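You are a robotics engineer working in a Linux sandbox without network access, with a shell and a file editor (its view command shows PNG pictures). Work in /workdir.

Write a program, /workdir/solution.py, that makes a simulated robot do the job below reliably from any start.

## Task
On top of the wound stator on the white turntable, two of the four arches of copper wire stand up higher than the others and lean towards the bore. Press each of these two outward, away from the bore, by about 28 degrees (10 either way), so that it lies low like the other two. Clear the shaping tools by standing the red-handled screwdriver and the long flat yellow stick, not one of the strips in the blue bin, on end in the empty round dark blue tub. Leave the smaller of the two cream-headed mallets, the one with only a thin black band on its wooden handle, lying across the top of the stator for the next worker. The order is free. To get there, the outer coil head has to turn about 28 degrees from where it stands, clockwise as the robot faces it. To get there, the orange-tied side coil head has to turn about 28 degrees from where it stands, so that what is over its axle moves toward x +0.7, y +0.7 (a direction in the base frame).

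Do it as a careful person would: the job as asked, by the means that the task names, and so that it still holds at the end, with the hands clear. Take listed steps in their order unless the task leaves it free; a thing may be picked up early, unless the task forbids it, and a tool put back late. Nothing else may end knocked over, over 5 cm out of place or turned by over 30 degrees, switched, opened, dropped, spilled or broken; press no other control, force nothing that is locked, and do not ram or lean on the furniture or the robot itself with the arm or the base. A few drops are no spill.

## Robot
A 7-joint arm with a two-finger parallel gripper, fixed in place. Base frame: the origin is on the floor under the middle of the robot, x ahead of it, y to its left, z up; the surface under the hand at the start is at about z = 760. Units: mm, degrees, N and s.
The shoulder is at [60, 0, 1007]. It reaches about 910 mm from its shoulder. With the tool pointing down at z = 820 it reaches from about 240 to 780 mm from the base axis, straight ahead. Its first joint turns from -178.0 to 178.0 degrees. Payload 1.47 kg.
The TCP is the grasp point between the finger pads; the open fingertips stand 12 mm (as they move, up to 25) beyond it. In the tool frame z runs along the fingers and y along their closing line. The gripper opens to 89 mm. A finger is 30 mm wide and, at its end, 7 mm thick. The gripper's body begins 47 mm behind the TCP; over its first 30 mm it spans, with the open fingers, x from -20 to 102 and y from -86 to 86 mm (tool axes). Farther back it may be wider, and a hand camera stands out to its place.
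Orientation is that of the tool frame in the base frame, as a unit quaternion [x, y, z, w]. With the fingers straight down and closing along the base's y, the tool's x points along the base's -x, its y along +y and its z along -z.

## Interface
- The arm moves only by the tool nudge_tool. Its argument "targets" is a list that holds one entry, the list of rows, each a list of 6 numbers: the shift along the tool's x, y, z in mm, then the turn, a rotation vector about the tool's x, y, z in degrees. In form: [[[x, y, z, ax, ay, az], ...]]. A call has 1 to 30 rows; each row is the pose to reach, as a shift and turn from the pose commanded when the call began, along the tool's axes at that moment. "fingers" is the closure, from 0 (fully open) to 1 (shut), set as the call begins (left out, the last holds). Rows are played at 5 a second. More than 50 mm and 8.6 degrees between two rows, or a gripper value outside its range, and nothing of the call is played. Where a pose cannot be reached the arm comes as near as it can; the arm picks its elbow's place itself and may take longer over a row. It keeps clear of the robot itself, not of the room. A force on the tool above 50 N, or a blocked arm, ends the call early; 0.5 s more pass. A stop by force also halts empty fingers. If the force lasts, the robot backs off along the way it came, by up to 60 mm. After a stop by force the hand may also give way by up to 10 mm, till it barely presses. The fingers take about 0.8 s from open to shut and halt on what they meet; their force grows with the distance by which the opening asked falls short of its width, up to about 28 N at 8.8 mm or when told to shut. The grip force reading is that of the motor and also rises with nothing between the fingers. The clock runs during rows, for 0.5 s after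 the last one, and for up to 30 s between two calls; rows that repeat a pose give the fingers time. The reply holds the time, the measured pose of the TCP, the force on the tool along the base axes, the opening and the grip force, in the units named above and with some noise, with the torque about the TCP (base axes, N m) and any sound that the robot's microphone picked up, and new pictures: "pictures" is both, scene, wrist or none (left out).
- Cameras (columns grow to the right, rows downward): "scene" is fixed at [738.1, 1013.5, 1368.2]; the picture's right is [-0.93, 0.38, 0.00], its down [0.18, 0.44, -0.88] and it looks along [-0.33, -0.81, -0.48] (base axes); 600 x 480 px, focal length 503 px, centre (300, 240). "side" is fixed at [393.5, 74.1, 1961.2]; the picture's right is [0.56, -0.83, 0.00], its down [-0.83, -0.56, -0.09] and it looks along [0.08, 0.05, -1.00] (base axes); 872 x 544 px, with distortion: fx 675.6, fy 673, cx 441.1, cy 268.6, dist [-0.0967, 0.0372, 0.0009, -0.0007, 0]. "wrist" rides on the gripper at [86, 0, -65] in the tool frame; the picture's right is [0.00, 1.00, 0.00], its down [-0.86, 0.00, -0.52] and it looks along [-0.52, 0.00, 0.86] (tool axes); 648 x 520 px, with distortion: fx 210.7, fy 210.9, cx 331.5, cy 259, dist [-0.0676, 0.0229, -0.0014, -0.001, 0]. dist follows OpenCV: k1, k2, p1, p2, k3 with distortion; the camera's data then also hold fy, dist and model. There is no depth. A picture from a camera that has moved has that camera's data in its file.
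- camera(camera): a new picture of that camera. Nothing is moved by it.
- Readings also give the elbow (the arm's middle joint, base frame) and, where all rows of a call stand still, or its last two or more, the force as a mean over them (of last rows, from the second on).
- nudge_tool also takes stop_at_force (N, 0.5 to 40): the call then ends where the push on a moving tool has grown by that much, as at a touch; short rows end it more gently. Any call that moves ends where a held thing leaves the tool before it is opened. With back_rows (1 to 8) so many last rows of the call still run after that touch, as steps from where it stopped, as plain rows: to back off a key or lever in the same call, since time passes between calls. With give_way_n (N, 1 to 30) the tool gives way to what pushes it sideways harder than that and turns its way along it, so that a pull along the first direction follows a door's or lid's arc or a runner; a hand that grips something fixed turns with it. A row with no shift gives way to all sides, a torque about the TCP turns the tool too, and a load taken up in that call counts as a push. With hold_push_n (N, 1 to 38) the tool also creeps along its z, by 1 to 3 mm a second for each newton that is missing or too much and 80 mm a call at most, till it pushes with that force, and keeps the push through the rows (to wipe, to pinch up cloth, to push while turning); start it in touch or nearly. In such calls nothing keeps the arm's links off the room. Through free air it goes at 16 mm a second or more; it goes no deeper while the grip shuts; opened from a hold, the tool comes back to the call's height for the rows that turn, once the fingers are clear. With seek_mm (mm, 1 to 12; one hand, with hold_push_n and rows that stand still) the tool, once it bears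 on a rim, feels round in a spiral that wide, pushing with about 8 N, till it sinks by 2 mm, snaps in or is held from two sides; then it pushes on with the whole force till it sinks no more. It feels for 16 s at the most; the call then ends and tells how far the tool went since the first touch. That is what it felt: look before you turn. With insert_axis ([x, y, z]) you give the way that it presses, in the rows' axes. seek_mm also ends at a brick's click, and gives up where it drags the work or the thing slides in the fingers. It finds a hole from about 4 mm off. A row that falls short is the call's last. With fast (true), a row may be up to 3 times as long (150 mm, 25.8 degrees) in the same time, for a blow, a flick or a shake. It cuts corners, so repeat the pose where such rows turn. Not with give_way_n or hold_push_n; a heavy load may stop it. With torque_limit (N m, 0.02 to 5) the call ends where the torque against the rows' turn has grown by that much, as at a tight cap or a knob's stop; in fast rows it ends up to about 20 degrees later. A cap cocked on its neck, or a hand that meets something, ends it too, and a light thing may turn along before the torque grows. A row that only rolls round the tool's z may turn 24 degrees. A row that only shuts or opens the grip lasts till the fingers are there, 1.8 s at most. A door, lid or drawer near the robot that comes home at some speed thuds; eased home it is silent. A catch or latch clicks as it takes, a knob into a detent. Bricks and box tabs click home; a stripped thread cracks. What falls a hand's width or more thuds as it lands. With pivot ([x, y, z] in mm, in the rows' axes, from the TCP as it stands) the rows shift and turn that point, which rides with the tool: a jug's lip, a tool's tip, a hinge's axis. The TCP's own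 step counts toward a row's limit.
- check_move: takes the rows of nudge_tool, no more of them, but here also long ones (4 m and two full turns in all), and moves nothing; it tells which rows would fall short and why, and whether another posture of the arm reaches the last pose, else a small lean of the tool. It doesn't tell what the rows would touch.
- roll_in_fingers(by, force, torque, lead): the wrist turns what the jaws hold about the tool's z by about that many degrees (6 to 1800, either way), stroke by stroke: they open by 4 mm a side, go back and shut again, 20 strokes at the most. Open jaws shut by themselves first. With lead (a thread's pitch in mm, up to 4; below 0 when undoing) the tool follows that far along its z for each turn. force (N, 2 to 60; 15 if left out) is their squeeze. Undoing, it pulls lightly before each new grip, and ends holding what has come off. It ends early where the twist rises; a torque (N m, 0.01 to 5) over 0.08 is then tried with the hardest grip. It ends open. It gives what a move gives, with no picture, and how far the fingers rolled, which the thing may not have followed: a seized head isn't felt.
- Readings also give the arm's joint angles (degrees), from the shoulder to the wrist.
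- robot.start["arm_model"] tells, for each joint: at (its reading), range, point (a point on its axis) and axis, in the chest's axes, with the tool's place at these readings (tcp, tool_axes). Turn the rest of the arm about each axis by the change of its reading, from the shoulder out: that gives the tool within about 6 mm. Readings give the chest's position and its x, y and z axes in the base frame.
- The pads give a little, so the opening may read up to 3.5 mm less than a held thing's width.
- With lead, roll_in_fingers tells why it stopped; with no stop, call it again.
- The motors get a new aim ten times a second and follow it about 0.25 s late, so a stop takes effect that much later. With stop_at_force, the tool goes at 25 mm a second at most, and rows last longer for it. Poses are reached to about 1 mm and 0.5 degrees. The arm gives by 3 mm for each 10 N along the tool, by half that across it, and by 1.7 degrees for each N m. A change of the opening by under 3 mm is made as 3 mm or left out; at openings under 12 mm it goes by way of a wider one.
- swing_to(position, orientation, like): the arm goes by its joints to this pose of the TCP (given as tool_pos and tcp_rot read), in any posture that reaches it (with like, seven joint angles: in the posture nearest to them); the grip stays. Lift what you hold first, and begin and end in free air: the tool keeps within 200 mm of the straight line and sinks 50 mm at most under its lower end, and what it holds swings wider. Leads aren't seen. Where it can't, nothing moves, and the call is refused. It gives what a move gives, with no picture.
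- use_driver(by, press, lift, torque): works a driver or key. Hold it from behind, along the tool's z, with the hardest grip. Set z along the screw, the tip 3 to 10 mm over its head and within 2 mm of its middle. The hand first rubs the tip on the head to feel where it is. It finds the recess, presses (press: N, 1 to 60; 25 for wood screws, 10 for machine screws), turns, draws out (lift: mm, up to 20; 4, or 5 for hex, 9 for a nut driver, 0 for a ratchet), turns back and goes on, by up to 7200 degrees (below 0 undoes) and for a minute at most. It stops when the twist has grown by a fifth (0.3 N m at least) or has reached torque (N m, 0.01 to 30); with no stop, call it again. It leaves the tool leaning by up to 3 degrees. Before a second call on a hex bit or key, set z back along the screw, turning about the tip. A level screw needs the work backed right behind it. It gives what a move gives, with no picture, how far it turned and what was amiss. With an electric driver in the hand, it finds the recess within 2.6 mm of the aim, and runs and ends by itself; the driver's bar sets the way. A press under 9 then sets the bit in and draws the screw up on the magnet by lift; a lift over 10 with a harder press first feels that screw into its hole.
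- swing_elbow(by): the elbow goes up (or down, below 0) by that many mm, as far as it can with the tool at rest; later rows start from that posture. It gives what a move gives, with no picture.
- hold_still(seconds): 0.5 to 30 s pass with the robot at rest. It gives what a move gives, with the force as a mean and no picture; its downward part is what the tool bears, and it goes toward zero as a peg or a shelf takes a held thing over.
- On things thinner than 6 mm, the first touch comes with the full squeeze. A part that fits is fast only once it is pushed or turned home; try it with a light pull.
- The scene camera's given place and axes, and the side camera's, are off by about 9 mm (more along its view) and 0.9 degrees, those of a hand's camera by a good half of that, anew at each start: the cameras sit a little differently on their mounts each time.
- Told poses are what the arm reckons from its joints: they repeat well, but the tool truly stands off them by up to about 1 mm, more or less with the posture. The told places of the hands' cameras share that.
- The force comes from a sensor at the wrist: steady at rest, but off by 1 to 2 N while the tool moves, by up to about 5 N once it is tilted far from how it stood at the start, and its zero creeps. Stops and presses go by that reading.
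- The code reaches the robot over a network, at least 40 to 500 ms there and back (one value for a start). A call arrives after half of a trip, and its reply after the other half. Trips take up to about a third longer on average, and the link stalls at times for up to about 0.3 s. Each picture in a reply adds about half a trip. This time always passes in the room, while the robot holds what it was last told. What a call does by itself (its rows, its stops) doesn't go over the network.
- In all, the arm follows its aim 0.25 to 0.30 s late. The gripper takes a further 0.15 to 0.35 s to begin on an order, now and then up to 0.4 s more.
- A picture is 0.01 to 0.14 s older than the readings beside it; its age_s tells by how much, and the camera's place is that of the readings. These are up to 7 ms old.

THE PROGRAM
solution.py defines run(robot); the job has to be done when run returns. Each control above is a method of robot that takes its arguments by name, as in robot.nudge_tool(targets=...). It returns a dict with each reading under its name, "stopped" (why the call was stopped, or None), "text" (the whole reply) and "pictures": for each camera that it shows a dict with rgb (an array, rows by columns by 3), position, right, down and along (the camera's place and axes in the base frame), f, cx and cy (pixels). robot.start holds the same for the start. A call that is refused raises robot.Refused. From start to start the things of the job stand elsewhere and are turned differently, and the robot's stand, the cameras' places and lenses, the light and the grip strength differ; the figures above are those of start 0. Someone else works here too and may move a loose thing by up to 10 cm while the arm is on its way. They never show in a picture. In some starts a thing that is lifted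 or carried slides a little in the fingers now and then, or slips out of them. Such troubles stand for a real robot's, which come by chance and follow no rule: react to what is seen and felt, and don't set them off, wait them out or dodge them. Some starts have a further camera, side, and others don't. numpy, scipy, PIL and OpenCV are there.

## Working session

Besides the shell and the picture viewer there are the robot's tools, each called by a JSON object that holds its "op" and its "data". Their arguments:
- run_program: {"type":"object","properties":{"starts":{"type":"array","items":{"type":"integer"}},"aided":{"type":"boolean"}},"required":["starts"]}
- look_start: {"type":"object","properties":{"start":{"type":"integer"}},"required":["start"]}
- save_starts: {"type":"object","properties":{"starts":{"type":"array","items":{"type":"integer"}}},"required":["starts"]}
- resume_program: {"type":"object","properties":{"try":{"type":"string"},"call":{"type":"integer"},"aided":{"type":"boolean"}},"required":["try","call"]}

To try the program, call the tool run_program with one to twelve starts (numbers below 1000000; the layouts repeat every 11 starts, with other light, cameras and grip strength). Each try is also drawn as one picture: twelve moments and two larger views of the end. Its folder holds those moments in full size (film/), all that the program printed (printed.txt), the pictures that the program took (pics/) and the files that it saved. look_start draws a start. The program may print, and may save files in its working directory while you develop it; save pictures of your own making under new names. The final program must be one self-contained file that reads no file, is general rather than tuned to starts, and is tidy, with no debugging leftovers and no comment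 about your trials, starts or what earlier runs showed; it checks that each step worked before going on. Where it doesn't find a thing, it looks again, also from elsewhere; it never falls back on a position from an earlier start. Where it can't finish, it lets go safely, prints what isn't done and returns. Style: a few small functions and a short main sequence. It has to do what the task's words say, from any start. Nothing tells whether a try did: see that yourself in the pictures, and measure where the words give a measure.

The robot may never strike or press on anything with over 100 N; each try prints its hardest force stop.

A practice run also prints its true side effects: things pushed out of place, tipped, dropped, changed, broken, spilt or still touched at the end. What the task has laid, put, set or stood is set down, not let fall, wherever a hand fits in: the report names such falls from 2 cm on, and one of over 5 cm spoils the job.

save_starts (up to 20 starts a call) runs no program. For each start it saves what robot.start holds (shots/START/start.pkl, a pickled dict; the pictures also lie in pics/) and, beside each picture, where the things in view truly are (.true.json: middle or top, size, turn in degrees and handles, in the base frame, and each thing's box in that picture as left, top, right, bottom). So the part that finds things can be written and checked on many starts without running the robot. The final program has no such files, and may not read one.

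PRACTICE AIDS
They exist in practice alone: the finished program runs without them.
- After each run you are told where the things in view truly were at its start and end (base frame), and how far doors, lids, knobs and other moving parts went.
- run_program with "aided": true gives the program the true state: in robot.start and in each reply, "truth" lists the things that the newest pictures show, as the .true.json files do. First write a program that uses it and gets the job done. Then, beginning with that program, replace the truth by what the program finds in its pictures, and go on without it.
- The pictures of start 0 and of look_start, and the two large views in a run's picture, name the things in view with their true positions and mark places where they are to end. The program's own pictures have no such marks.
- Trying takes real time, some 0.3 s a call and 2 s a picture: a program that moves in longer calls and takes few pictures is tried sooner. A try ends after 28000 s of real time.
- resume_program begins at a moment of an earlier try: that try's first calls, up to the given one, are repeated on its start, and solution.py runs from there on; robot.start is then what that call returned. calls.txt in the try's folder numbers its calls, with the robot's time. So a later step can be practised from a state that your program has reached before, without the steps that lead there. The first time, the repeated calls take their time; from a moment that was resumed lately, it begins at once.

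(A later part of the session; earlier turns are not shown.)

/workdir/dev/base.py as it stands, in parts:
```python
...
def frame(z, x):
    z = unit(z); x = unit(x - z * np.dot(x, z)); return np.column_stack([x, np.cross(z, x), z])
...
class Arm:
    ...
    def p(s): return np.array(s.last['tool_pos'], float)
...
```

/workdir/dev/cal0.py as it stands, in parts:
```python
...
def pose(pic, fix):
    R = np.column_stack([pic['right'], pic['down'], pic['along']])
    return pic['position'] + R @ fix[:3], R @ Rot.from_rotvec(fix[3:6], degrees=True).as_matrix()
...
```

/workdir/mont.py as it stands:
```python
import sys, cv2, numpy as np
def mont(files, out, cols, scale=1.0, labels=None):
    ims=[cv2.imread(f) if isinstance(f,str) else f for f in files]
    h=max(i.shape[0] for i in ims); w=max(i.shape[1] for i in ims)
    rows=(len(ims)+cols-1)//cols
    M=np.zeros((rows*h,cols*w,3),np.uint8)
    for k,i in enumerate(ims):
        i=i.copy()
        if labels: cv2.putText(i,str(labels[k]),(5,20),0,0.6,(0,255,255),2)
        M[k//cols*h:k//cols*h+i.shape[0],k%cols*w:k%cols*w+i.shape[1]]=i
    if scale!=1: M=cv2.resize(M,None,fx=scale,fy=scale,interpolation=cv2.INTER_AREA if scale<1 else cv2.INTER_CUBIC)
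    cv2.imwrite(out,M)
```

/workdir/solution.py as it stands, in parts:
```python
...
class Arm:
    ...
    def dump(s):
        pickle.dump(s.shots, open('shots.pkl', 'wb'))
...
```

View /workdir/v/a.png

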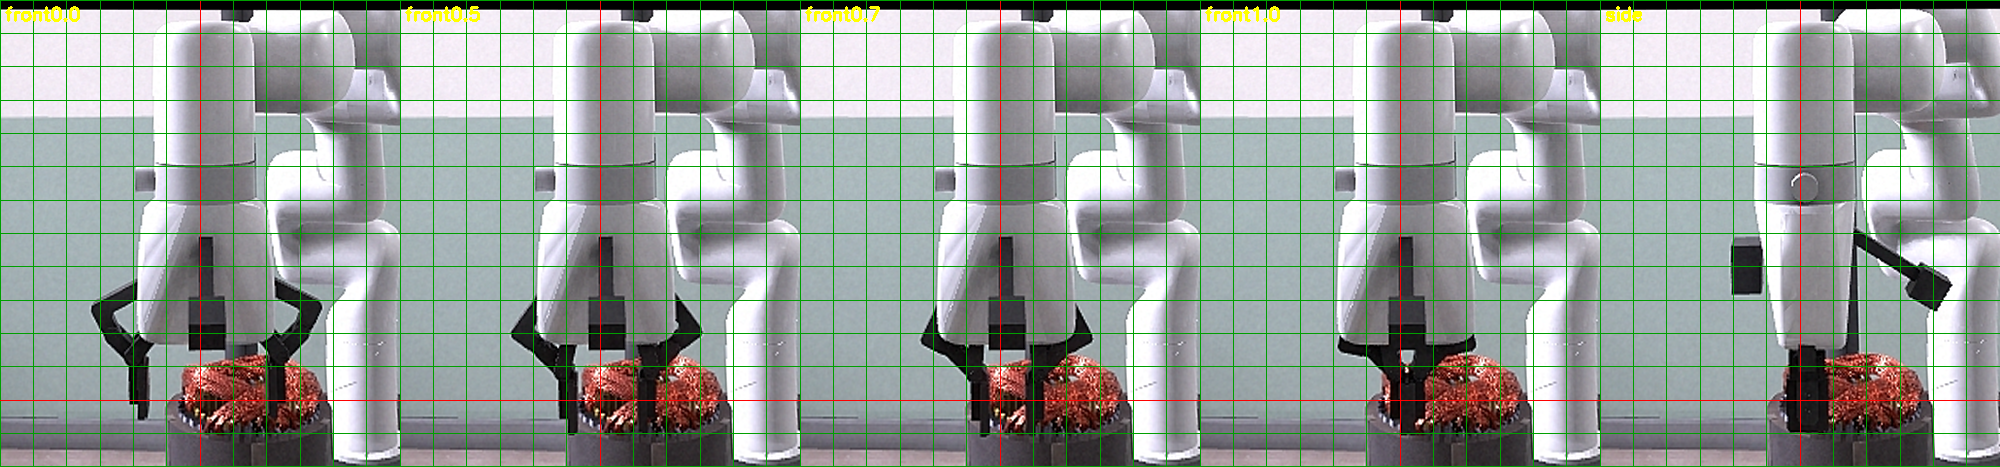

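```bash
cd /workdir; cat > dev/p1_arm.py <<'E'
"""Press the stator's two raised coil heads down, stand the shaping tools in the tub, lay the mallet on top.

All lengths are in mm and all angles in degrees, in the robot's base frame.
"""
import itertools
from collections import namedtuple

import cv2
import numpy as np
from scipy.optimize import least_squares
from scipy.spatial import cKDTree
from scipy.spatial.transform import Rotation

UP = np.array([0.0, 0.0, 1.0])
FLAT = np.array([1.0, 1.0, 0.0])
OPENING = 89.0
LENS_AT = np.array([86.0, 0.0, -65.0])
LENS_ALONG = np.array([-0.518, 0.0, 0.855])

Pose = namedtuple("Pose", "p R")


class Trouble(Exception):
    """A step did not go as it should."""


# ---------------------------------------------------------------- geometry

def unit(v):
    return np.asarray(v, float) / np.linalg.norm(v)


def heading(angle):
    return np.array([np.cos(np.radians(angle)), np.sin(np.radians(angle)), 0.0])


def bearing(v):
    return np.degrees(np.arctan2(v[1], v[0]))


def wrap(angle):
    return (angle + 180) % 360 - 180


def turn(axis, angle):
    return Rotation.from_rotvec(np.asarray(axis) * angle, degrees=True).as_matrix()


def level(point, z):
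    return np.array([point[0], point[1], z])


def tilted(toward, tilt):
    """Tool axes with the camera on the side `toward` and the fingers swung that way from straight down."""
    down = np.column_stack([toward, np.cross(-UP, toward), -UP])
    return turn(down[:, 1], tilt) @ down


# ---------------------------------------------------------------- the arm

class Arm:
    """Moves in base coordinates, and keeps the newest readings."""

    def __init__(self, robot):
        self.robot = robot
        self.model = {key: np.array(value, float) for key, value in robot.start["arm_model"].items()}
        self.chest = np.array(robot.start["chest position"], float)
        self.read(robot.start)

    def read(self, reply):
        self.reply = reply
        self.p = np.array(reply["tool_pos"], float)
        self.R = Rotation.from_quat(reply["tcp_rot"]).as_matrix()
        self.joints = np.array(reply["joint angles"], float)
        self.force = np.array(reply["ft_force"], float)
        self.width = reply["gripper_width"]
        return bool(reply["stopped"])

    def play(self, rows, **options):
        """Plays rows; True if the call was stopped early."""
        return self.read(self.robot.nudge_tool(targets=[np.array(rows, float).tolist()], **options))

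    def go(self, p, R=None, step=40.0, **options):
        """Goes straight to a pose and settles there; True if stopped on the way."""
        while True:
            shift = self.R.T @ (p - self.p)
            twist = Rotation.from_matrix(np.eye(3) if R is None else self.R.T @ R).as_rotvec(degrees=True)
            count = int(np.ceil(max(1, np.linalg.norm(shift) / step, np.linalg.norm(twist) / 7)))
            parts = np.minimum(np.arange(1, count + 2) / count, 1)[:30]
            stopped = self.play(np.outer(parts, [*shift, *twist]), **options)
            if stopped or parts[-1] == 1:
                return stopped

    def feel(self, p, force=3.0, step=3.0):
        """Goes slowly toward a point; True if the tool met something first."""
        return self.go(p, step=step, stop_at_force=force)

    def push(self, shift):
        """Shifts the commanded pose, which keeps the load that the arm already bears."""
        return self.play([[*(self.R.T @ shift), 0, 0, 0]] * 2)

    def grip(self, width):
        self.play(np.zeros((5, 6)), fingers=float(np.clip(1 - width / OPENING, 0, 1)))

    def swing(self, pose, joints=None):
        joints = self.posture(pose) if joints is None else joints
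        if joints is None:
            raise Trouble("a pose is out of reach")
        quaternion = Rotation.from_matrix(pose.R).as_quat()
        if self.read(self.robot.swing_to(position=pose.p.tolist(), orientation=quaternion.tolist(),
                                         like=joints.tolist())):
            raise Trouble("the arm was stopped on its way")

    def chain(self, joints):
        """The tool's pose, and a point and the axis of each joint, at these joint angles."""
        model, R, t = self.model, np.eye(3), self.chest
        turns = Rotation.from_rotvec(model["axis"] * (joints - model["at"])[:, None], degrees=True).as_matrix()
        points, axes = [], []
        for point, axis, step in zip(model["point"], model["axis"], turns):
            points.append(R @ point + t)
            axes.append(R @ axis)
            R, t = R @ step, R @ (point - step @ point) + t
        return Pose(R @ model["tcp"] + t, R @ model["tool_axes"].T), np.array(points), np.array(axes)

    def solve(self, pose, seed):
        """Joint angles near `seed` for a pose, with the elbow kept on top, or None."""
        joints, free = np.array(seed, float), [0, 1, 3, 4, 5, 6]
        for _ in range(40):
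            now, points, axes = self.chain(joints)
            error = np.r_[(pose.p - now.p) / 300, Rotation.from_matrix(pose.R @ now.R.T).as_rotvec()]
            if np.linalg.norm(error) < 2e-3:
                return wrap(joints)
            J = np.hstack([np.cross(axes, now.p - points) / 300, axes]).T[:, free]
            change = np.degrees(J.T @ np.linalg.solve(J @ J.T + 1e-3 * np.eye(6), error))
            joints[free] += change * min(1, 25 / np.abs(change).max())
        return None

    def margin(self, joints):
        """How far the nearest joint is from its limit, or the elbow from folded or stretched."""
        if joints is None:
            return -np.inf
        low, high = self.model["range"].T
        return min((joints - low).min(), (high - joints).min(), 172 - joints[3], joints[3] - 20, joints[1] + 62)

    def posture(self, pose):
        """The most comfortable joint angles for a pose, or None."""
        base = bearing(pose.p - 250 * pose.R[:, 2])
        roll = wrap(base - bearing(pose.R[:, 0] + pose.R[:, 2] * pose.R[2, 0]))
        seeds = [[base, 0, 0, 100, side, 60, wrap(roll - side / 2)] for side in (0, 70, -70)]
        found = [joints for joints in (self.solve(pose, seed) for seed in seeds) if self.margin(joints) > 3]
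        return max(found, key=lambda q: min(self.margin(q), 30) - abs(q[4]) / 20, default=None)
E
cat > dev/t_ik.py <<'E'
import pickle, time, sys
exec(open('dev/p1_arm.py').read())
class Rb: start = pickle.load(open('shots/0/start.pkl','rb'))
a = Arm(Rb)
for k in (1,3,6):
    s = pickle.load(open(f'shots/{k}/start.pkl','rb'))
    P,_,_ = a.chain(np.array(s['joint angles'])); print(P.p - s['tool_pos'], Rotation.from_matrix(P.R.T @ Rotation.from_quat(s['tcp_rot']).as_matrix()).as_rotvec(degrees=True))
print(a.model['tool_axes'])
t=time.time()
for r in (400,490,560,640,720):
  for tilt in (-40,-55,-70,70):
    row=[]
    for az in range(0,360,30):
        d=heading(az)*np.sign(tilt)   # az: where the fingers point
        q=a.posture(Pose(np.array([r,0,890.]),tilted(d,tilt)))
        row.append('  .' if q is None else '%3d'%a.margin(q))
    print(r,tilt,' '.join(row))
print((time.time()-t)/240)
E
python3 dev/t_ik.py
```

```text
[0.18734307 0.43043559 0.14080525] [ 0.00293445 -0.01212162  0.08345211]
[0.39898991 0.18766315 0.28843798] [ 0.00654396  0.01471462 -0.06225822]
[-0.34897393 -0.02934741 -0.12458285] [ 0.04328319  0.02206349 -0.11759169]
[[-1.0e+00  1.7e-03 -1.2e-03]
 [ 1.7e-03  1.0e+00  1.0e-04]
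 [ 1.2e-03  1.0e-04 -1.0e+00]]
400 -40   .   .  13  29  43  54  58  54  43  29  13   .
400 -55   .   .  14  33  51  65  70  65  51  33  14   .
400 -70   .   .  15  38  59  61  56  61  59  38  15   .
400 70   .   .  15  22  18   9   .   9  18  22  15   .
490 -40   .  19  29  46  63  74  69  74  63  45  29  19
490 -55   .  17  29  50  72  59  50  59  72  50  29  17
490 -70   .  12  30  54  67  42  25  42  67  54  30  12
490 70   3  12  27  28  25  15   .  15  25  28  27  12
560 -40  41  32  43  60  70  51  41  51  70  60  43  32
560 -55   .  30  42  65  58  22   .  22  58  65  42  30
560 -70   .  26  42  69  46   .   .   .  47  69  42  26
560 70  16  21  31  34  33   .   .   .  33  34  31  21
640 -40  38  48  60  70  40   .   .   .  40  70  60  48
640 -55   .  46  58  66  14   .   .   .  15  66  58  46
640 -70   .  41  58  61   .   .   .   .   .  61  58  41
640 70  31  35  37  42   .   .   .   .   .  42  37  35
720 -40   .  65  71  41   .   .   .   .   .  41  71  65
720 -55   .  63  74  36   .   .   .   .   .  36  74  63
720 -70   .  54  74  28   .   .   .   .   .  28  74  54
720 70  43  41  44  28   .   .   .   .   .  28  44  41
0.01625771423180898
```

```bash
cd /workdir; cat > dev/e6.py <<'E'
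import pickle
TRUTH = {}
SHOTS = []
def log(a, *x):
    r = a.reply
    with open('log.txt', 'a') as f:
        print(*x, 't', r['t'], 'p', r['tool_pos'], 'F', r['ft_force'], 'T', r['wrist_torque'], 'w', r['gripper_width'], 'q', np.round(r['joint angles']).astype(int), 'STOP' if r['stopped'] else '', file=f)
def shot(a, name='', cam='wrist'):
    r = a.robot.camera(camera=cam)
    for t in r.get('truth', []) or []: TRUTH[t['name']] = t
    SHOTS.append(dict(r['pictures'][cam], tool_p=a.p, tool_R=a.R, name=name, truth=r.get('truth'), width=a.width))
def show(n):
    t = TRUTH[n]; return n, t['centre'], t['yaw'], t['tilt'], t['foot_top_z']
TABLE = 760.
def hand(width):
    knuckle = 40 + 0.4 * width
    balls = [(93, 0, -82, 21), (60, 0, -108, 12), (-43, 0, -100, 26), (0, 0, -180, 42), (0, 0, -230, 42), (0, 0, -260, 45)]
    for side in (-1, 1):
        balls += [(0, side * (width / 2 + 5), -8, 15), (0, side * knuckle, -48, 13), (4, side * 26, -66, 27), (4, side * 26, -100, 29), (0, side * 12, -130, 40)]
    return np.array(balls, float)
def clearance(pose, width, cyls, pts=None):
    balls = hand(width)
    c = pose.p + balls[:, :3] @ pose.R.T
    gaps = [c[:, 2] - TABLE + 10]
    for top, radius in cyls:
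        side, over = np.linalg.norm((c - top)[:, :2], axis=1) - radius, c[:, 2] - top[2]
        gaps.append(np.hypot(side.clip(0), over.clip(0)) + np.maximum(side, over).clip(None, 0))
    if pts is not None: gaps.append(np.linalg.norm(c[:, None] - pts, axis=2).min(1) - 12)
    return (np.min(gaps, 0) - balls[:, 3]).min()
def grasp_pose(point, d, tilt, roll, width):
    R = turn(d, roll) @ tilted(d, tilt)
    p = point - 12 * R[:, 2]
    corners = np.array([[x, y, 24] for x in (-15, 15) for y in (-width / 2 - 7, width / 2 + 7)])
    low = (p + corners @ R.T)[:, 2].min()
    return Pose(p + R[:, 2] * max(0, TABLE + 1.5 - low) / R[2, 2], R)
def stands(arm, grasp, top, foot, tub, offset, rho, cyls, pts, width):
    f, u = grasp.R.T @ (foot - grasp.p), grasp.R.T @ unit(top - foot)
    lean = 20.
    for _ in range(5): lean = np.degrees(np.arctan((47.5 - 3 - offset - rho / np.cos(np.radians(lean))) / 81))
    base = Rotation.align_vectors([UP], [u])[0].as_matrix()
    out = []
    for phi, spin in itertools.product(range(0, 360, 30), range(0, 360, 20)):
        R = turn(heading(phi + 90), lean) @ turn(UP, spin) @ base
        pose = Pose(level(tub + offset * heading(phi), TABLE + 4) - R @ f, R)
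        out.append((min(clearance(pose, width, cyls, pts), 20) - 10 * R[2, 2], phi, pose))
    out.sort(key=lambda x: -x[0])
    for s, phi, pose in out:
        q = arm.posture(pose)
        if arm.margin(q) > 20 and arm.margin(arm.solve(Pose(pose.p + UP * 120, pose.R), q)) > 10: return s, phi, pose, q, lean, pose.R @ u
def true_rod(n, length):
    t = TRUTH[n]; d = heading(t['yaw']) * np.cos(np.radians(t['tilt'])) - UP * np.sin(np.radians(t['tilt']))
    return np.array(t['centre']) - d * length / 2, np.array(t['centre']) + d * length / 2
def run(robot):
    a = Arm(robot)
    for t in robot.start['truth']: TRUTH[t['name']] = t
    S = (np.array(TRUTH['orange-tied side coil head']['pivot']) + np.array(TRUTH['untied side coil head']['pivot'])) / 2
    tub = np.array(TRUTH['dark blue tub']['centre'])
    cyls = [(level(S, 992), 80), (level(tub, 845), 50)]
    a.go(level(a.p, 1220)); a.grip(45)
    pts = None
    for n, length, tilts, offset, rho in (('red screwdriver', 155, (35, 25, 15), 4, 11), ('yellow slot stick', 145, (10,), 15, 5)):
        top, foot = true_rod(n, length); d = unit((foot - top) * FLAT)
        G = [grasp_pose(top + unit(foot - top) * 30, d, t, 0, 40) for t in tilts]
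        g = max(G, key=lambda g: min(10, clearance(g, 45, cyls)))
        s, phi, pose, q, lean, u = stands(a, g, top, foot, tub, offset, rho, cyls, pts, 45)
        log(a, n, 'grasp clear', round(clearance(g, 45, cyls)), 'tilt', round(np.degrees(np.arccos(-g.R[2, 2]))), 'place', round(s), phi, 'lean', round(lean), 'gamma', round(np.degrees(np.arccos(-pose.R[2, 2]))), 'az', round(bearing(pose.R[:, 2])), q.round())
        a.swing(Pose(level(g.p, 1060), g.R)); 
        a.go(g.p + UP * 40, g.R); shot(a, 'pre'); a.feel(g.p, 4); log(a, 'down')
        a.grip(0); log(a, 'grip'); shot(a, 'grip')
        a.go(a.p + UP * 60, step=15); log(a, 'lift'); shot(a, 'lift')
        a.go(level(a.p, 1030)); 
        hover = Pose(pose.p + UP * 120, pose.R)
        a.swing(hover, a.solve(hover, q)); log(a, 'hover'); shot(a, 'hover'); shot(a, 'hover', 'scene'); log(a, show(n))
        a.go(pose.p + UP * 15, pose.R, step=15); a.feel(pose.p - UP * 15, 3, step=2); log(a, 'touch', round(a.p[2] - pose.p[2], 1)); shot(a, 'touch'); shot(a, 'touch', 'scene'); log(a, show(n))
        a.grip(45); shot(a, 'open'); log(a, show(n))
        a.go(a.p + u * 60 - 20 * a.R[:, 2], step=12); shot(a, 'off'); shot(a, 'off', 'scene'); log(a, show(n))
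        a.go(level(a.p, 1060)); 
        foot = level(tub + offset * heading(phi), TABLE + 4); pts = foot + np.outer(np.arange(80, length + 1, 8), u)
    robot.hold_still(seconds=20); shot(a, 'end', 'scene'); log(a, show('red screwdriver'), show('yellow slot stick'))
    # mallet
    n = 'small nylon mallet'
    head, end = true_rod(n, 291); d = unit((end - head) * FLAT)
    g = grasp_pose(head + unit(end - head) * 100 , -d, 0, 0, 40)
    if a.margin(a.posture(g)) < 20: g = grasp_pose(head + unit(end - head) * 100, d, 0, 0, 40)
    a.swing(Pose(level(g.p, 1060), g.R)); a.grip(50)
    a.go(g.p + UP * 40, g.R); shot(a, 'pre'); a.read(robot.hold_still(seconds=1)); log(a, 'free'); a.feel(g.p, 4); a.grip(0); log(a, 'grip')
    a.go(a.p + UP * 60, step=15); a.read(robot.hold_still(seconds=1)); log(a, 'lift', d.round(2)); shot(a, 'lift'); log(a, show(n))
    a.feel(g.p - UP * 3, 3); a.grip(50); a.go(a.p + UP * 100)
    pickle.dump(SHOTS, open('shots.pkl', 'wb'))
E
cat dev/p1_arm.py dev/e6.py > solution.py
```

```text
(no output)
```

{"op": "run_program", "data": {"starts": [0], "aided": true}}

```text
start 0: the program crashed; ended at 36 s after 24 calls; force stops 0; side effects: none; picture: runs/007_start0/film.png
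truly, at the start (base frame, mm): outer coil head middle [551.0, 68.0, 971.0], turned to -28.0 degrees (shut -30.0, open 14.0); orange-tied side coil head middle [544.0, 124.0, 973.0], turned to -28.0 degrees (shut -30.0, open 14.0); red screwdriver middle [394.0, 444.0, 769.0], turned 2.0 degrees; dark blue tub middle [462.0, 310.0, 803.0], turned 91.0 degrees; yellow slot stick middle [536.0, 488.0, 769.0], turned -85.0 degrees; small nylon mallet middle [571.0, -104.0, 774.0], turned -154.0 degrees; wound stator middle [518.0, 98.0, 872.0], turned -135.0 degrees; inner coil head middle [488.0, 132.0, 964.0], turned to -0.0 degrees (shut -30.0, open 36.0); untied side coil head middle [488.0, 68.0, 964.0], turned to -0.0 degrees (shut -30.0, open 14.0)
truly, at the end (base frame, mm): outer coil head middle [551.0, 68.0, 971.0], turned to -28.0 degrees (shut -30.0, open 14.0); orange-tied side coil head middle [544.0, 124.0, 973.0], turned to -28.0 degrees (shut -30.0, open 14.0); red screwdriver middle [473.0, 312.0, 822.0], turned 176.0 degrees; dark blue tub middle [462.0, 310.0, 803.0], turned 91.0 degrees; yellow slot stick middle [536.0, 488.0, 769.0], turned -85.0 degrees; small nylon mallet middle [571.0, -104.0, 774.0], turned -154.0 degrees; wound stator middle [518.0, 98.0, 872.0], turned -135.0 degrees; inner coil head middle [488.0, 132.0, 964.0], turned to -0.0 degrees (shut -30.0, open 36.0); untied side coil head middle [488.0, 68.0, 964.0], turned to -0.0 degrees (shut -30.0, open 14.0); bent paper strip middle [622.0, 279.0, 760.0], its own corners [[601.0, 296.0, 760.0], [619.0, 239.0, 760.0], [627.0, 242.0, 760.0], [648.0, 302.0, 760.0]], 100% lying open; paper offcut middle [600.0, 386.0, 760.0], its own corners [[597.0, 398.0, 760.0], [595.0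, 375.0, 760.0], [603.0, 374.0, 760.0], [605.0, 397.0, 760.0]], 100% lying open; cradle roller middle [639.0, 437.0, 792.0], turned to -0.0 degrees (shut 0.0, open 360.0); cradle roller middle [716.0, 382.0, 792.0], turned to -0.0 degrees (shut 0.0, open 360.0); roller cradle middle [674.0, 412.0, 779.0], turned -35.0 degrees; orange tie scrap middle [422.0, 478.0, 760.0], its own corners [[417.0, 493.0, 760.0], [417.0, 478.0, 760.0], [427.0, 462.0, 760.0], [426.0, 493.0, 760.0]], 100% lying open; turntable middle [520.0, 100.0, 776.0], turned to 0.0 degrees (shut 0.0, open 360.0)
truly, parts that move: outer coil head turns from -30 (shut) to 14 (open) degrees: -28 at the start, -28 to -28 on the way, -28 at the end; orange-tied side coil head turns from -30 (shut) to 14 (open) degrees: -28 at the start, -28 to -28 on the way, -28 at the end; inner coil head turns from -30 (shut) to 36 (open) degrees: -0 at the start, -0 to -0 on the way, -0 at the end; untied side coil head turns from -30 (shut) to 14 (open) degrees: -0 at the start, -0 to -0 on the way, -0 at the end; tongs arm turns from 0 (shut) to 17 (open) degrees: -0 at the start, -0 to -0 on the way, -0 at the end; cradle roller turns from 0 (shut) to 360 (open) degrees: -0 at the start, -0 to -0 on the way, -0 at the end; turntable turns from 0 (shut) to 360 (open) degrees: 0 at the start, 0 to 0 on the way, 0 at the end; cradle roller turns from 0 (shut) to 360 (open) degrees: -0 at the start, -0 to -0 on the way, -0 at the end
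Traceback (most recent call last):
  File "solution.py", line 218, in run
    a.swing(Pose(level(g.p, 1060), g.R));
    ~~~~~~~^^^^^^^^^^^^^^^^^^^^^^^^^^^^^
  File "solution.py", line 108, in swing
    raise Trouble("a pose is out of reach")
<run_path>.Trouble: a pose is out of reach
```

```bash
cd /workdir; d=$(ls -d runs/* | tail -1); sed -E '/^\(/s/ t [0-9.]+ p .*//' $d/log.txt | cut -c1-230; cat > dev/shots.py <<'E'
import sys; sys.path.insert(0,'.')
from mont import *
import pickle
S=pickle.load(open(sys.argv[1]+'/shots.pkl','rb'))
if len(sys.argv)>2: S=[S[i] for i in eval(sys.argv[2]) if i < len(S)]
mont([s['rgb'][...,::-1] for s in S],'v/a.png',5,labels=[s['name'] for s in S],scale=0.6)
E
python3 dev/shots.py $d
```

```text
red screwdriver grasp clear 31 tilt 35 place 28 0 lean 20 gamma 33 az 0 [ 39.   5.   0. 131. -52.  26. -97.] t 3.3 p [304.4, 308.0, 1220.4] F [0.0, 0.0, 0.0] T [-0.01, 0.01, 0.0] w 44.7 q [  50   -9    1   84    0  105 -128] 
down t 14.0 p [333.8, 441.9, 789.6] F [-0.3, 0.1, 0.0] T [-0.01, -0.04, 0.0] w 44.7 q [ 69  22  -3 125 -64  34 120] 
grip t 16.3 p [333.7, 442.0, 789.8] F [-0.3, 0.7, 0.0] T [0.0, -0.04, 0.0] w 24.0 q [ 69  22  -3 125 -64  34 120] 
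lift t 18.2 p [332.7, 441.5, 849.7] F [-0.1, -0.2, -1.1] T [0.03, -0.02, 0.02] w 24.0 q [ 67  14   0 126 -56  39 110] 
hover t 25.0 p [495.4, 309.8, 1021.0] F [-0.7, 0.1, -1.1] T [-0.03, -0.11, 0.0] w 23.7 q [  46   -5   -5  124  -34   41 -116] 
('red screwdriver', [491.0, 311.0, 956.0], 177.0, 74, [878.0, 1034.0])
touch 2.8 t 29.9 p [495.2, 310.2, 904.0] F [-0.3, -0.1, 0.5] T [0.02, -0.02, 0.02] w 23.7 q [ 44   5  -5 130 -50  26 -98] STOP
('red screwdriver', [491.0, 311.0, 839.0], 179.0, 74, [761.0, 916.0])
('red screwdriver', [473.0, 312.0, 822.0], 176.0, 49, [756.0, 888.0])
('red screwdriver', [473.0, 312.0, 822.0], 176.0, 49, [756.0, 888.0])
yellow slot stick grasp clear 31 tilt 10 place 24 270 lean 17 gamma 64 az -35 [ 59.  16.   0. 127. -71.  71. -24.] t 36.4 p [503.5, 310.6, 1059.5] F [-0.3, 0.2, -0.3] T [-0.02, -0.06, 0.0] w 44.4 q [  44   -6   -2  118  -31   46 -Traceback (most recent call last):
  File "/workdir/dev/shots.py", line 4, in <module>
    S=pickle.load(open(sys.argv[1]+'/shots.pkl','rb'))
                  ~~~~^^^^^^^^^^^^^^^^^^^^^^^^^^^^^^^
FileNotFoundError: [Errno 2] No such file or directory: 'runs/007_start0/shots.pkl'
```

View /workdir/v/a.png

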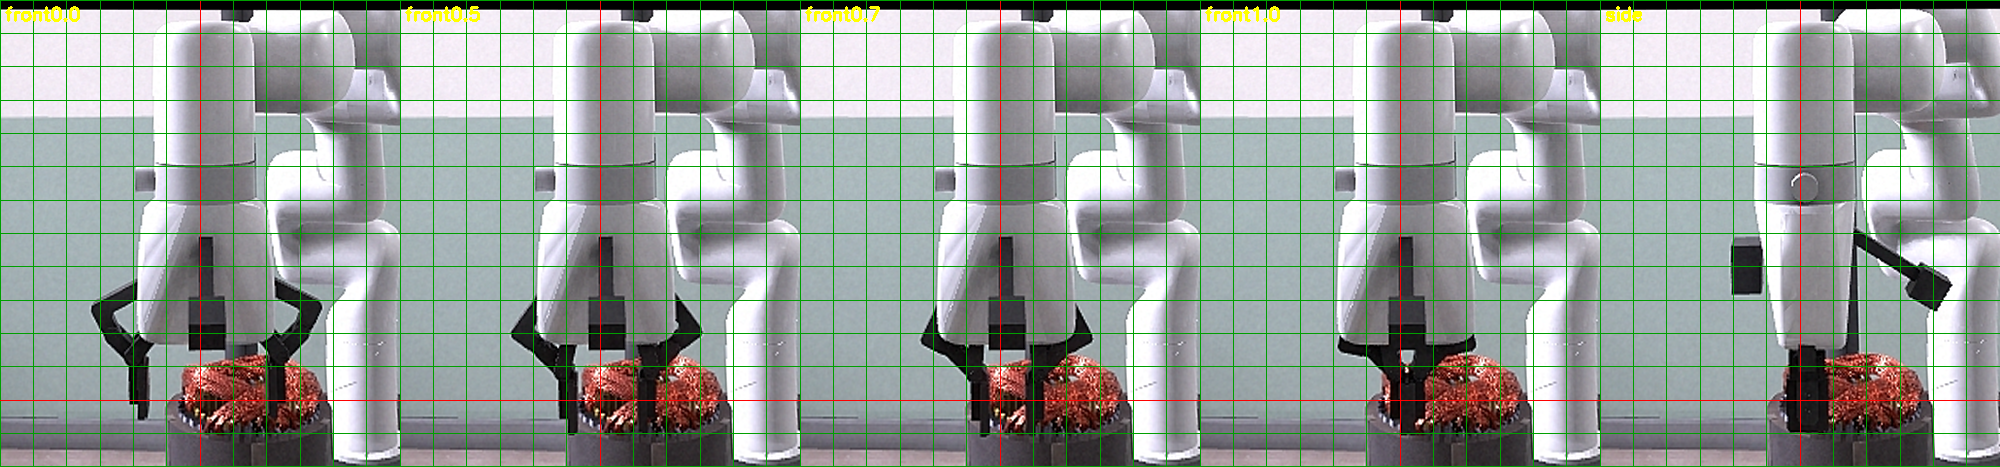

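```bash
cd /workdir; cat > dev/e7.py <<'E'
import pickle
exec(open('/workdir/dev/e6.py').read().split('def run(robot)')[0]) if False else None
E
python3 - <<'E'
s=open('/workdir/dev/e6.py').read().split('def run(robot)')[0]
s=s.replace("47.5 - 3 - offset","47.5 - offset")
s+='''
def lifted(a, pose, q, z):
    for back in range(0, 161, 40):
        high = Pose(level(pose.p, max(z, pose.p[2])) - back * unit(pose.p * FLAT), pose.R)
        j = a.solve(high, q)
        if a.margin(j) > 8: return high, j
def travel(a, pose, q, z=1050):
    h0 = lifted(a, Pose(a.p, a.R), a.joints, z); h1 = lifted(a, pose, q, z)
    a.go(h0[0].p); a.swing(*h1); a.go(*pose)
def run(robot):
    try: main(robot)
    finally: pickle.dump(SHOTS, open('shots.pkl', 'wb'))
def main(robot):
    a = Arm(robot)
    for t in robot.start['truth']: TRUTH[t['name']] = t
    S = (np.array(TRUTH['orange-tied side coil head']['pivot']) + np.array(TRUTH['untied side coil head']['pivot'])) / 2
    tub = np.array(TRUTH['dark blue tub']['centre'])
    off = {462: 12, 629: 20, 423: 26}.get(int(tub[0]), 15)
    cyls = [(level(S, 992), 80), (level(tub, 845), 50)]
    a.go(level(a.p, 1220)); a.grip(45)
    pts = None
    for n, length, tilts, offset, rho in (('red screwdriver', 155, (35, 25, 15), off, 11), ('yellow slot stick', 145, (30,), 18, 5)):
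        tub = np.array(TRUTH['dark blue tub']['centre'])
        top, foot = true_rod(n, length)
        if 'stick' in n: top, foot = foot, top
        d = unit((foot - top) * FLAT)
        G = [grasp_pose(top + unit(foot - top) * (30 if 'red' in n else 38), d, t, 0, 40) for t in tilts]
        g = max(G, key=lambda g: min(10, clearance(g, 45, cyls), a.margin(a.posture(g))))
        s, phi, pose, q, lean, u = stands(a, g, top, foot, tub, offset, rho, cyls, pts, 45)
        log(a, n, 'grasp clear', round(clearance(g, 45, cyls)), 'tilt', round(np.degrees(np.arccos(-g.R[2, 2]))), 'place', round(s), phi, 'lean', round(lean), 'gamma', round(np.degrees(np.arccos(-pose.R[2, 2]))), 'az', round(bearing(pose.R[:, 2])), q.round())
        travel(a, Pose(g.p + UP * 40, g.R), a.posture(g))
        shot(a, 'pre'); a.feel(g.p, 4); log(a, 'down')
        a.grip(0); log(a, 'grip')
        a.go(a.p + UP * 60, step=15); log(a, 'lift'); shot(a, 'lift')
        e = heading(phi)
        hover = Pose(pose.p + UP * 110 - 8 * e, pose.R)
        travel(a, hover, q, 1000); shot(a, 'hover'); log(a, show(n))
        a.go(pose.p + UP * 15 - 8 * e, pose.R, step=15); a.feel(a.p - UP * 30, 3, step=2); log(a, 'touch', round(a.p[2] - pose.p[2], 1))
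        a.push(UP * 1.5); a.go(a.p + 12 * e, step=3); a.feel(a.p - UP * 6, 2, step=1); log(a, 'touch', round(a.p[2] - pose.p[2], 1))
        shot(a, 'touch', 'scene'); log(a, show(n), show('dark blue tub'))
        a.grip(45); shot(a, 'open'); log(a, show(n))
        a.go(a.p + u * 60 - 20 * a.R[:, 2], step=12); shot(a, 'off', 'scene'); log(a, show(n))
        foot = level(tub + offset * heading(phi), TABLE + 4); pts = foot + np.outer(np.arange(80, length + 1, 8), u)
    a.go(level(a.p, 1060))
    robot.hold_still(seconds=20); shot(a, 'end', 'scene'); log(a, show('red screwdriver'), show('yellow slot stick'))
    n = 'small nylon mallet'
    head, end = true_rod(n, 291); d = unit((end - head) * FLAT)
    g = max((grasp_pose(head + unit(end - head) * 100 , k * d, 0, 0, 40) for k in (1, -1)), key=lambda g: a.margin(a.posture(g)))
    travel(a, Pose(g.p + UP * 40, g.R), a.posture(g), 1080); a.grip(50)
    shot(a, 'pre'); a.read(robot.hold_still(seconds=1)); log(a, 'free'); a.feel(g.p, 4); a.grip(0); log(a, 'grip')
    a.go(a.p + UP * 60, step=15); a.read(robot.hold_still(seconds=1)); log(a, 'lift', d.round(2)); shot(a, 'lift'); log(a, show(n))
    a.feel(g.p - UP * 3, 3); a.grip(50); a.go(a.p + UP * 100)
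'''
open('/workdir/dev/e7.py','w').write(s)
E
cat dev/p1_arm.py dev/e7.py > solution.py
```

```text
(no output)
```

{"op": "run_program", "data": {"starts": [0,3,5], "aided": true}}

```text
start 0: the program crashed; ended at 24 s after 12 calls; force stops 0; side effects: red screwdriver was dropped, not set down; picture: runs/008_start0/film.png
truly, at the start (base frame, mm): outer coil head middle [551.0, 68.0, 971.0], turned to -28.0 degrees (shut -30.0, open 14.0); orange-tied side coil head middle [544.0, 124.0, 973.0], turned to -28.0 degrees (shut -30.0, open 14.0); red screwdriver middle [394.0, 444.0, 769.0], turned 2.0 degrees; dark blue tub middle [462.0, 310.0, 803.0], turned 91.0 degrees; yellow slot stick middle [536.0, 488.0, 769.0], turned -85.0 degrees; small nylon mallet middle [571.0, -104.0, 774.0], turned -154.0 degrees; wound stator middle [518.0, 98.0, 872.0], turned -135.0 degrees; inner coil head middle [488.0, 132.0, 964.0], turned to -0.0 degrees (shut -30.0, open 36.0); untied side coil head middle [488.0, 68.0, 964.0], turned to -0.0 degrees (shut -30.0, open 14.0)
truly, at the end (base frame, mm): outer coil head middle [551.0, 68.0, 971.0], turned to -28.0 degrees (shut -30.0, open 14.0); orange-tied side coil head middle [544.0, 124.0, 973.0], turned to -28.0 degrees (shut -30.0, open 14.0); red screwdriver middle [308.0, 423.0, 770.0], turned 153.0 degrees; dark blue tub middle [462.0, 310.0, 803.0], turned 91.0 degrees; yellow slot stick middle [536.0, 488.0, 769.0], turned -85.0 degrees; small nylon mallet middle [571.0, -104.0, 774.0], turned -154.0 degrees; wound stator middle [518.0, 98.0, 872.0], turned -135.0 degrees; inner coil head middle [488.0, 132.0, 964.0], turned to -0.0 degrees (shut -30.0, open 36.0); orange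 tie scrap middle [422.0, 478.0, 760.0], its own corners [[417.0, 493.0, 760.0], [417.0, 478.0, 760.0], [427.0, 462.0, 760.0], [426.0, 493.0, 760.0]], 100% lying open; flat file middle [499.0, 501.0, 767.0], turned -7.0 degrees; paper offcut middle [600.0, 386.0, 760.0], its own corners [[597.0, 398.0, 760.0], [595.0, 375.0, 760.0], [603.0, 374.0, 760.0], [605.0, 397.0, 760.0]], 100% lying open; cradle roller middle [639.0, 437.0, 792.0], turned to -0.0 degrees (shut 0.0, open 360.0); untied side coil head middle [488.0, 68.0, 964.0], turned to -0.0 degrees (shut -30.0, open 14.0); tongs arm middle [471.0, 606.0, 800.0], turned to -0.0 degrees (shut 0.0, open 17.0); bent paper strip middle [622.0, 279.0, 760.0], its own corners [[601.0, 296.0, 760.0], [619.0, 239.0, 760.0], [627.0, 242.0, 760.0], [648.0, 302.0, 760.0]], 100% lying open; coil tongs middle [468.0, 608.0, 773.0], turned -29.0 degrees
truly, parts that move: outer coil head turns from -30 (shut) to 14 (open) degrees: -28 at the start, -28 to -28 on the way, -28 at the end; orange-tied side coil head turns from -30 (shut) to 14 (open) degrees: -28 at the start, -28 to -28 on the way, -28 at the end; inner coil head turns from -30 (shut) to 36 (open) degrees: -0 at the start, -0 to -0 on the way, -0 at the end; untied side coil head turns from -30 (shut) to 14 (open) degrees: -0 at the start, -0 to -0 on the way, -0 at the end; tongs arm turns from 0 (shut) to 17 (open) degrees: -0 at the start, -0 to -0 on the way, -0 at the end; cradle roller turns from 0 (shut) to 360 (open) degrees: -0 at the start, -0 to -0 on the way, -0 at the end
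Traceback (most recent call last):
  File "solution.py", line 214, in run
    try: main(robot)
         ~~~~^^^^^^^
  File "solution.py", line 240, in main
    travel(a, hover, q, 1000); shot(a, 'hover'); log(a, show(n))
    ~~~~~~^^^^^^^^^^^^^^^^^^^
  File "solution.py", line 212, in travel
    a.go(h0[0].p); a.swing(*h1); a.go(*pose)
                   ~~~~~~~^^^^^
  File "solution.py", line 112, in swing
    raise Trouble("the arm was stopped on its way")
<run_path>.Trouble: the arm was stopped on its way

start 3: the program ran to its end; ended at 133 s after 63 calls; force stops 0; side effects: none; picture: runs/008_start3/film.png
truly, at the start (base frame, mm): outer coil head middle [509.0, -271.0, 971.0], turned to -28.0 degrees (shut -30.0, open 14.0); orange-tied side coil head middle [543.0, -226.0, 973.0], turned to -28.0 degrees (shut -30.0, open 14.0); red screwdriver middle [576.0, 37.0, 769.0], turned -119.0 degrees; dark blue tub middle [629.0, -49.0, 803.0], turned -135.0 degrees; yellow slot stick middle [794.0, 37.0, 769.0], turned -130.0 degrees; small nylon mallet middle [401.0, -407.0, 774.0], turned 161.0 degrees; wound stator middle [506.0, -226.0, 872.0], turned -180.0 degrees; inner coil head middle [509.0, -181.0, 964.0], turned to -0.0 degrees (shut -30.0, open 36.0); untied side coil head middle [464.0, -226.0, 964.0], turned to -0.0 degrees (shut -30.0, open 14.0); thread offcut middle [365.0, -115.0, 761.0]
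truly, at the end (base frame, mm): outer coil head middle [509.0, -271.0, 971.0], turned to -28.0 degrees (shut -30.0, open 14.0); orange-tied side coil head middle [543.0, -226.0, 973.0], turned to -28.0 degrees (shut -30.0, open 14.0); red screwdriver middle [576.0, 42.0, 769.0], turned -119.0 degrees; dark blue tub middle [630.0, -56.0, 803.0], turned -143.0 degrees; yellow slot stick middle [788.0, 29.0, 768.0], turned -128.0 degrees; small nylon mallet middle [401.0, -407.0, 774.0], turned 161.0 degrees; wound stator middle [506.0, -226.0, 872.0], turned -180.0 degrees; insulation paper strip middle [342.0, -340.0, 760.0], its own corners [[313.0, -290.0, 760.0], [306.0, -295.0, 760.0], [370.0, -391.0, 760.0], [378.0, -386.0, 760.0]], 100% lying open; untied side coil head middle [464.0, -226.0, 964.0], turned to -0.0 degrees (shut -30.0, open 14.0); insulation paper strip middle [610.0, -375.0, 760.0], its own corners [[653.0, -340.0, 760.0], [563.0, -405.0, 760.0], [567.0, -410.0, 760.0], [657.0, -346.0, 760.0]], 100% lying open; long dark screwdriver middle [458.0, -610.0, 769.0], turned -177.0 degrees; turntable middle [509.0, -226.0, 776.0], turned to 0.0 degrees (shut 0.0, open 360.0); inner coil head middle [509.0, -181.0, 964.0], turned to -0.0 degrees (shut -30.0, open 36.0); phase insulation paper middle [246.0, -600.0, 760.0], its own corners [[244.0, -568.0, 760.0], [222.0, -621.0, 760.0], [242.0, -630.0, 760.0], [266.0, -599.0, 760.0]], 100% lying open; phase insulation paper middle [234.0, -595.0, 761.0], its own corners [[229.0, -575.0, 760.0], [213.0, -599.0, 760.0], [219.0, -622.0, 761.0], [263.0, -593.0, 761.0]], 100% lying open; yellow gripping pliers middle [507.0, -708.0, 766.0], turned 15.0 degrees
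truly, parts that move: outer coil head turns from -30 (shut) to 14 (open) degrees: -28 at the start, -28 to -28 on the way, -28 at the end; orange-tied side coil head turns from -30 (shut) to 14 (open) degrees: -28 at the start, -28 to -28 on the way, -28 at the end; inner coil head turns from -30 (shut) to 36 (open) degrees: -0 at the start, -0 to -0 on the way, -0 at the end; untied side coil head turns from -30 (shut) to 14 (open) degrees: -0 at the start, -0 to -0 on the way, -0 at the end; tongs arm turns from 0 (shut) to 17 (open) degrees: -0 at the start, -0 to -0 on the way, -0 at the end; cradle roller turns from 0 (shut) to 360 (open) degrees: -0 at the start, -0 to -0 on the way, -0 at the end; cradle roller turns from 0 (shut) to 360 (open) degrees: -0 at the start, -0 to -0 on the way, -0 at the end; cradle roller turns from 0 (shut) to 360 (open) degrees: -0 at the start, -0 to -0 on the way, -0 at the end

start 5: the program ran to its end; ended at 143 s after 63 calls; force stops 0; side effects: none; picture: runs/008_start5/film.png
truly, at the start (base frame, mm): outer coil head middle [501.0, 118.0, 971.0], turned to -28.0 degrees (shut -30.0, open 14.0); orange-tied side coil head middle [494.0, 174.0, 973.0], turned to -28.0 degrees (shut -30.0, open 14.0); red screwdriver middle [326.0, 371.0, 769.0], turned -96.0 degrees; dark blue tub middle [423.0, 348.0, 803.0], turned -18.0 degrees; yellow slot stick middle [486.0, 537.0, 769.0], turned -85.0 degrees; small nylon mallet middle [521.0, -54.0, 774.0], turned -154.0 degrees; wound stator middle [468.0, 148.0, 872.0], turned -135.0 degrees; inner coil head middle [438.0, 182.0, 964.0], turned to -0.0 degrees (shut -30.0, open 36.0); untied side coil head middle [438.0, 118.0, 964.0], turned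 to -0.0 degrees (shut -30.0, open 14.0); thread offcut middle [290.0, 127.0, 761.0]
truly, at the end (base frame, mm): outer coil head middle [501.0, 118.0, 971.0], turned to -28.0 degrees (shut -30.0, open 14.0); orange-tied side coil head middle [494.0, 174.0, 973.0], turned to -28.0 degrees (shut -30.0, open 14.0); red screwdriver middle [425.0, 350.0, 823.0], turned 166.0 degrees; dark blue tub middle [414.0, 352.0, 803.0], turned -30.0 degrees; yellow slot stick middle [426.0, 363.0, 816.0], turned 70.0 degrees; small nylon mallet middle [520.0, -55.0, 774.0], turned -154.0 degrees; wound stator middle [468.0, 148.0, 872.0], turned -135.0 degrees; insulation paper strip middle [432.0, -49.0, 760.0], its own corners [[376.0, -33.0, 760.0], [375.0, -42.0, 760.0], [488.0, -65.0, 760.0], [490.0, -56.0, 760.0]], 100% lying open; untied side coil head middle [438.0, 118.0, 964.0], turned to -0.0 degrees (shut -30.0, open 14.0); insulation paper strip middle [647.0, 116.0, 760.0], its own corners [[652.0, 171.0, 760.0], [635.0, 62.0, 760.0], [641.0, 61.0, 760.0], [659.0, 170.0, 760.0]], 100% lying open; long dark screwdriver middle [706.0, -158.0, 769.0], turned -132.0 degrees; turntable middle [470.0, 150.0, 776.0], turned to 0.0 degrees (shut 0.0, open 360.0); turntable base middle [470.0, 150.0, 765.0], turned -90.0 degrees; inner coil head middle [438.0, 182.0, 964.0], turned to -0.0 degrees (shut -30.0, open 36.0); phase insulation paper middle [548.0, -301.0, 760.0], its own corners [[524.0, -279.0, 760.0], [546.0, -332.0, 760.0], [566.0, -325.0, 760.0], [562.0, -286.0, 760.0]], 100% lying open; phase insulation paper middle [536.0, -306.0, 761.0], its own corners [[518.0, -294.0, 760.0], [525.0, -323.0, 760.0], [545.0, -336.0, 761.0], [555.0, -284.0, 761.0]], 100%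 lying open
truly, parts that move: outer coil head turns from -30 (shut) to 14 (open) degrees: -28 at the start, -28 to -28 on the way, -28 at the end; orange-tied side coil head turns from -30 (shut) to 14 (open) degrees: -28 at the start, -28 to -28 on the way, -28 at the end; inner coil head turns from -30 (shut) to 36 (open) degrees: -0 at the start, -0 to -0 on the way, -0 at the end; untied side coil head turns from -30 (shut) to 14 (open) degrees: -0 at the start, -0 to -0 on the way, -0 at the end; tongs arm turns from 0 (shut) to 17 (open) degrees: -0 at the start, -0 to -0 on the way, -0 at the end; cradle roller turns from 0 (shut) to 360 (open) degrees: -0 at the start, -0 to -0 on the way, -0 at the end; turntable turns from 0 (shut) to 360 (open) degrees: 0 at the start, 0 to 0 on the way, 0 at the end; cradle roller turns from 0 (shut) to 360 (open) degrees: -0 at the start, -0 to -0 on the way, -0 at the end
```

```bash
cd /workdir; for d in $(ls -d runs/* | tail -3); do echo $d; sed -E '/^(\(|red|yel)/s/ t [0-9.]+ p .*//; s/ q \[.*\]//; s/\.0\b//g' $d/log.txt | cut -c1-200; done; python3 dev/shots.py $d
```

```text
runs/008_start0
red screwdriver grasp clear 31 tilt 35 place 28 0 lean 17 gamma 36 az 0 [ 39.   5.   0. 131. -59.  26. -90.]
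down t 15.1 p [334, 441.6, 789.6] F [0.1, -0.3, -0.1] T [0.03, 0.01, 0.03] w 44.7 
grip t 17.1 p [334, 441.6, 789.7] F [0.1, 0, -0.2] T [0.01, -0.01, 0.02] w 24 
lift t 18.9 p [333.3, 440.9, 849.5] F [-0.3, 0.2, -0.7] T [-0.03, -0.02, -0.01] w 24 
runs/008_start3
red screwdriver grasp clear 31 tilt 35 place 27 0 lean 11 gamma 42 az 0 [  3.  15.   0. 124.  66.  -2. 116.]
down t 17 p [606, 91.3, 790] F [0.5, -0.9, 0] T [0.08, 0.06, -0.09] w 45.2 
grip t 19.3 p [605.6, 91.2, 790.2] F [0.3, -1, -0.2] T [0.05, 0.08, -0.09] w 24 
lift t 21 p [605.2, 91.2, 849.5] F [0.4, -0.8, -0.3] T [0.06, 0.06, -0.09] w 0 STOP
('red screwdriver', [576, 42, 769], -119, 2, [755, 784])
touch -14.9 t 33.2 p [650, -48.2, 889.1] F [0.7, -0.5, -0.2] T [0.07, 0.06, 0.04] w 0 
touch -19.1 t 38 p [662.1, -48.9, 884.9] F [0.6, -0.6, -0.1] T [0.07, 0.06, 0.05] w 0 
('red screwdriver', [576, 42, 769], -119, 2, [755, 784]) ('dark blue tub', [629, -49, 803], -135, 0, [760, 845])
('red screwdriver', [576, 42, 769], -119, 2, [755, 784])
('red screwdriver', [576, 42, 769], -119, 2, [755, 784])
yellow slot stick grasp clear 5 tilt 30 place 26 240 lean 17 gamma 54 az -73 [ 10.  20.   0. 117. -67.  60. -38.]
down t 56.6 p [763.2, 0.2, 790.1] F [-0.1, 0.6, 0.3] T [-0.09, 0, -0.04] w 45.2 
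grip t 58.9 p [763.3, 0.1, 790.3] F [-0.2, 0.7, 0.3] T [-0.11, 0, -0.05] w 18.4 
lift t 60.6 p [762.9, 0.3, 849.5] F [-0.2, 0.6, -0.3] T [-0.06, -0.02, -0.04] w 0 STOP
('yellow slot stick', [788, 29, 768], -128, 5, [760, 776])
touch -14.9 t 72.3 p [602, -63.1, 868.2] F [1.2, -1.8, -0.5] T [0.08, 0.09, -0.1] w 0 
touch -18.5 t 77.1 p [596.3, -72.4, 864.6] F [1.4, -1.5, -0.2] T [0.08, 0.1, -0.11] w 0 
('yellow slot stick', [788, 29, 768], -128, 5, [760, 776]) ('dark blue tub', [627, -51, 805], -133, 3, [759, 850])
('yellow slot stick', [788, 29, 768], -128, 5, [760, 776])
('yellow slot stick', [788, 29, 768], -128, 5, [760, 776])
('red screwdriver', [576, 42, 769], -119, 2, [755, 784]) ('yellow slot stick', [788, 29, 768], -128, 5, [760, 776])
free t 114.1 p [444.4, -420.8, 828.2] F [0, 0.1, 0.1] T [-0.02, 0.01, 0] w 50.4 
grip t 120.2 p [444.1, -421.7, 788.4] F [0.3, 1, 0.1] T [-0.03, -0.05, 0.02] w 24.4 
lift [-0.95  0.33 -0.  ] t 123.7 p [443.5, -422.2, 848.7] F [0, 0.1, -1.5] T [-0.02, -0.01, 0] w 24.4 
('small nylon mallet', [400, -408, 834], 161, 3, [808, 860])
runs/008_start5
red screwdriver grasp clear 31 tilt 35 place 27 0 lean 7 gamma 46 az 0 [ 50.   4.   0. 133. -76.  35. -67.]
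down t 18.4 p [332.5, 431.6, 790.1] F [0.1, 0, 0.2] T [0.01, 0.03, -0.01] w 45.6 
grip t 20.8 p [332.5, 431.6, 790.2] F [0.2, 0.2, 0.1] T [-0.01, 0.05, -0.02] w 23.8 
lift t 23 p [332.6, 431.5, 849.6] F [0.2, 0.2, -0.6] T [0, 0.04, -0.02] w 23.8 
('red screwdriver', [451, 348, 950], 179, 83, [872, 1029])
touch 0.5 t 38.6 p [440.1, 348.6, 904.8] F [0.4, -0.2, 0.2] T [0, 0.02, 0.03] w 23.8 STOP
touch 0.9 t 43.1 p [451.7, 347.9, 905.2] F [-0.1, -0.2, 0.4] T [0, 0.07, 0.03] w 23.8 STOP
('red screwdriver', [462, 348, 841], 176, 83, [763, 920]) ('dark blue tub', [425, 348, 804], -19, 2, [759, 849])
('red screwdriver', [435, 350, 823], 175, 49, [756, 889])
('red screwdriver', [435, 350, 823], 175, 49, [756, 889])
yellow slot stick grasp clear 17 tilt 30 place 26 90 lean 17 gamma 56 az 32 [  50.    4.    0.  138. -138.   22.  -45.]
down t 59.8 p [490.7, 489.4, 790.2] F [0, 0, 0.6] T [-0.06, 0, 0.01] w 44.9 
grip t 62.4 p [490.6, 489.4, 790.3] F [0.2, -0.1, 0.6] T [-0.05, 0.04, 0.02] w 18.3 
lift t 64.5 p [489.9, 489.8, 850] F [0.4, 0.1, 0] T [-0.04, 0.06, 0.03] w 18.3 
('yellow slot stick', [424, 379, 943], 91, 79, [872, 1015])
touch -0.1 t 78.4 p [403.9, 376.2, 882.1] F [0.2, -0.2, 0.3] T [0, 0.06, 0.07] w 18.3 STOP
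touch 0.7 t 83 p [404, 387.5, 882.9] F [0.1, -0.9, 0.5] T [-0.01, 0.01, 0.05] w 18.3 STOP
('yellow slot stick', [423, 389, 834], 88, 78, [763, 906]) ('dark blue tub', [416, 353, 805], -28, 3, [759, 850])
('yellow slot stick', [426, 363, 816], 70, 45, [763, 869])
('yellow slot stick', [426, 363, 816], 70, 45, [763, 869])
('red screwdriver', [425, 350, 823], 166, 50, [755, 890]) ('yellow slot stick', [426, 363, 816], 70, 45, [763, 869])
free t 122.7 p [560.9, -33.5, 828.2] F [0.3, 0, 0.3] T [-0.01, 0.05, 0.01] w 49.5 
grip t 129 p [561.8, -33.9, 788.7] F [-0.9, 0.1, 0.3] T [0.05, 0.08, 0.01] w 24.6 
lift [-0.9  -0.44 -0.  ] t 132.9 p [562.2, -33.6, 848.3] F [0.4, -0.2, -1.6] T [0.02, 0.05, 0.01] w 24.6 
('small nylon mallet', [520, -54, 833], -154, 3, [807, 860])
```

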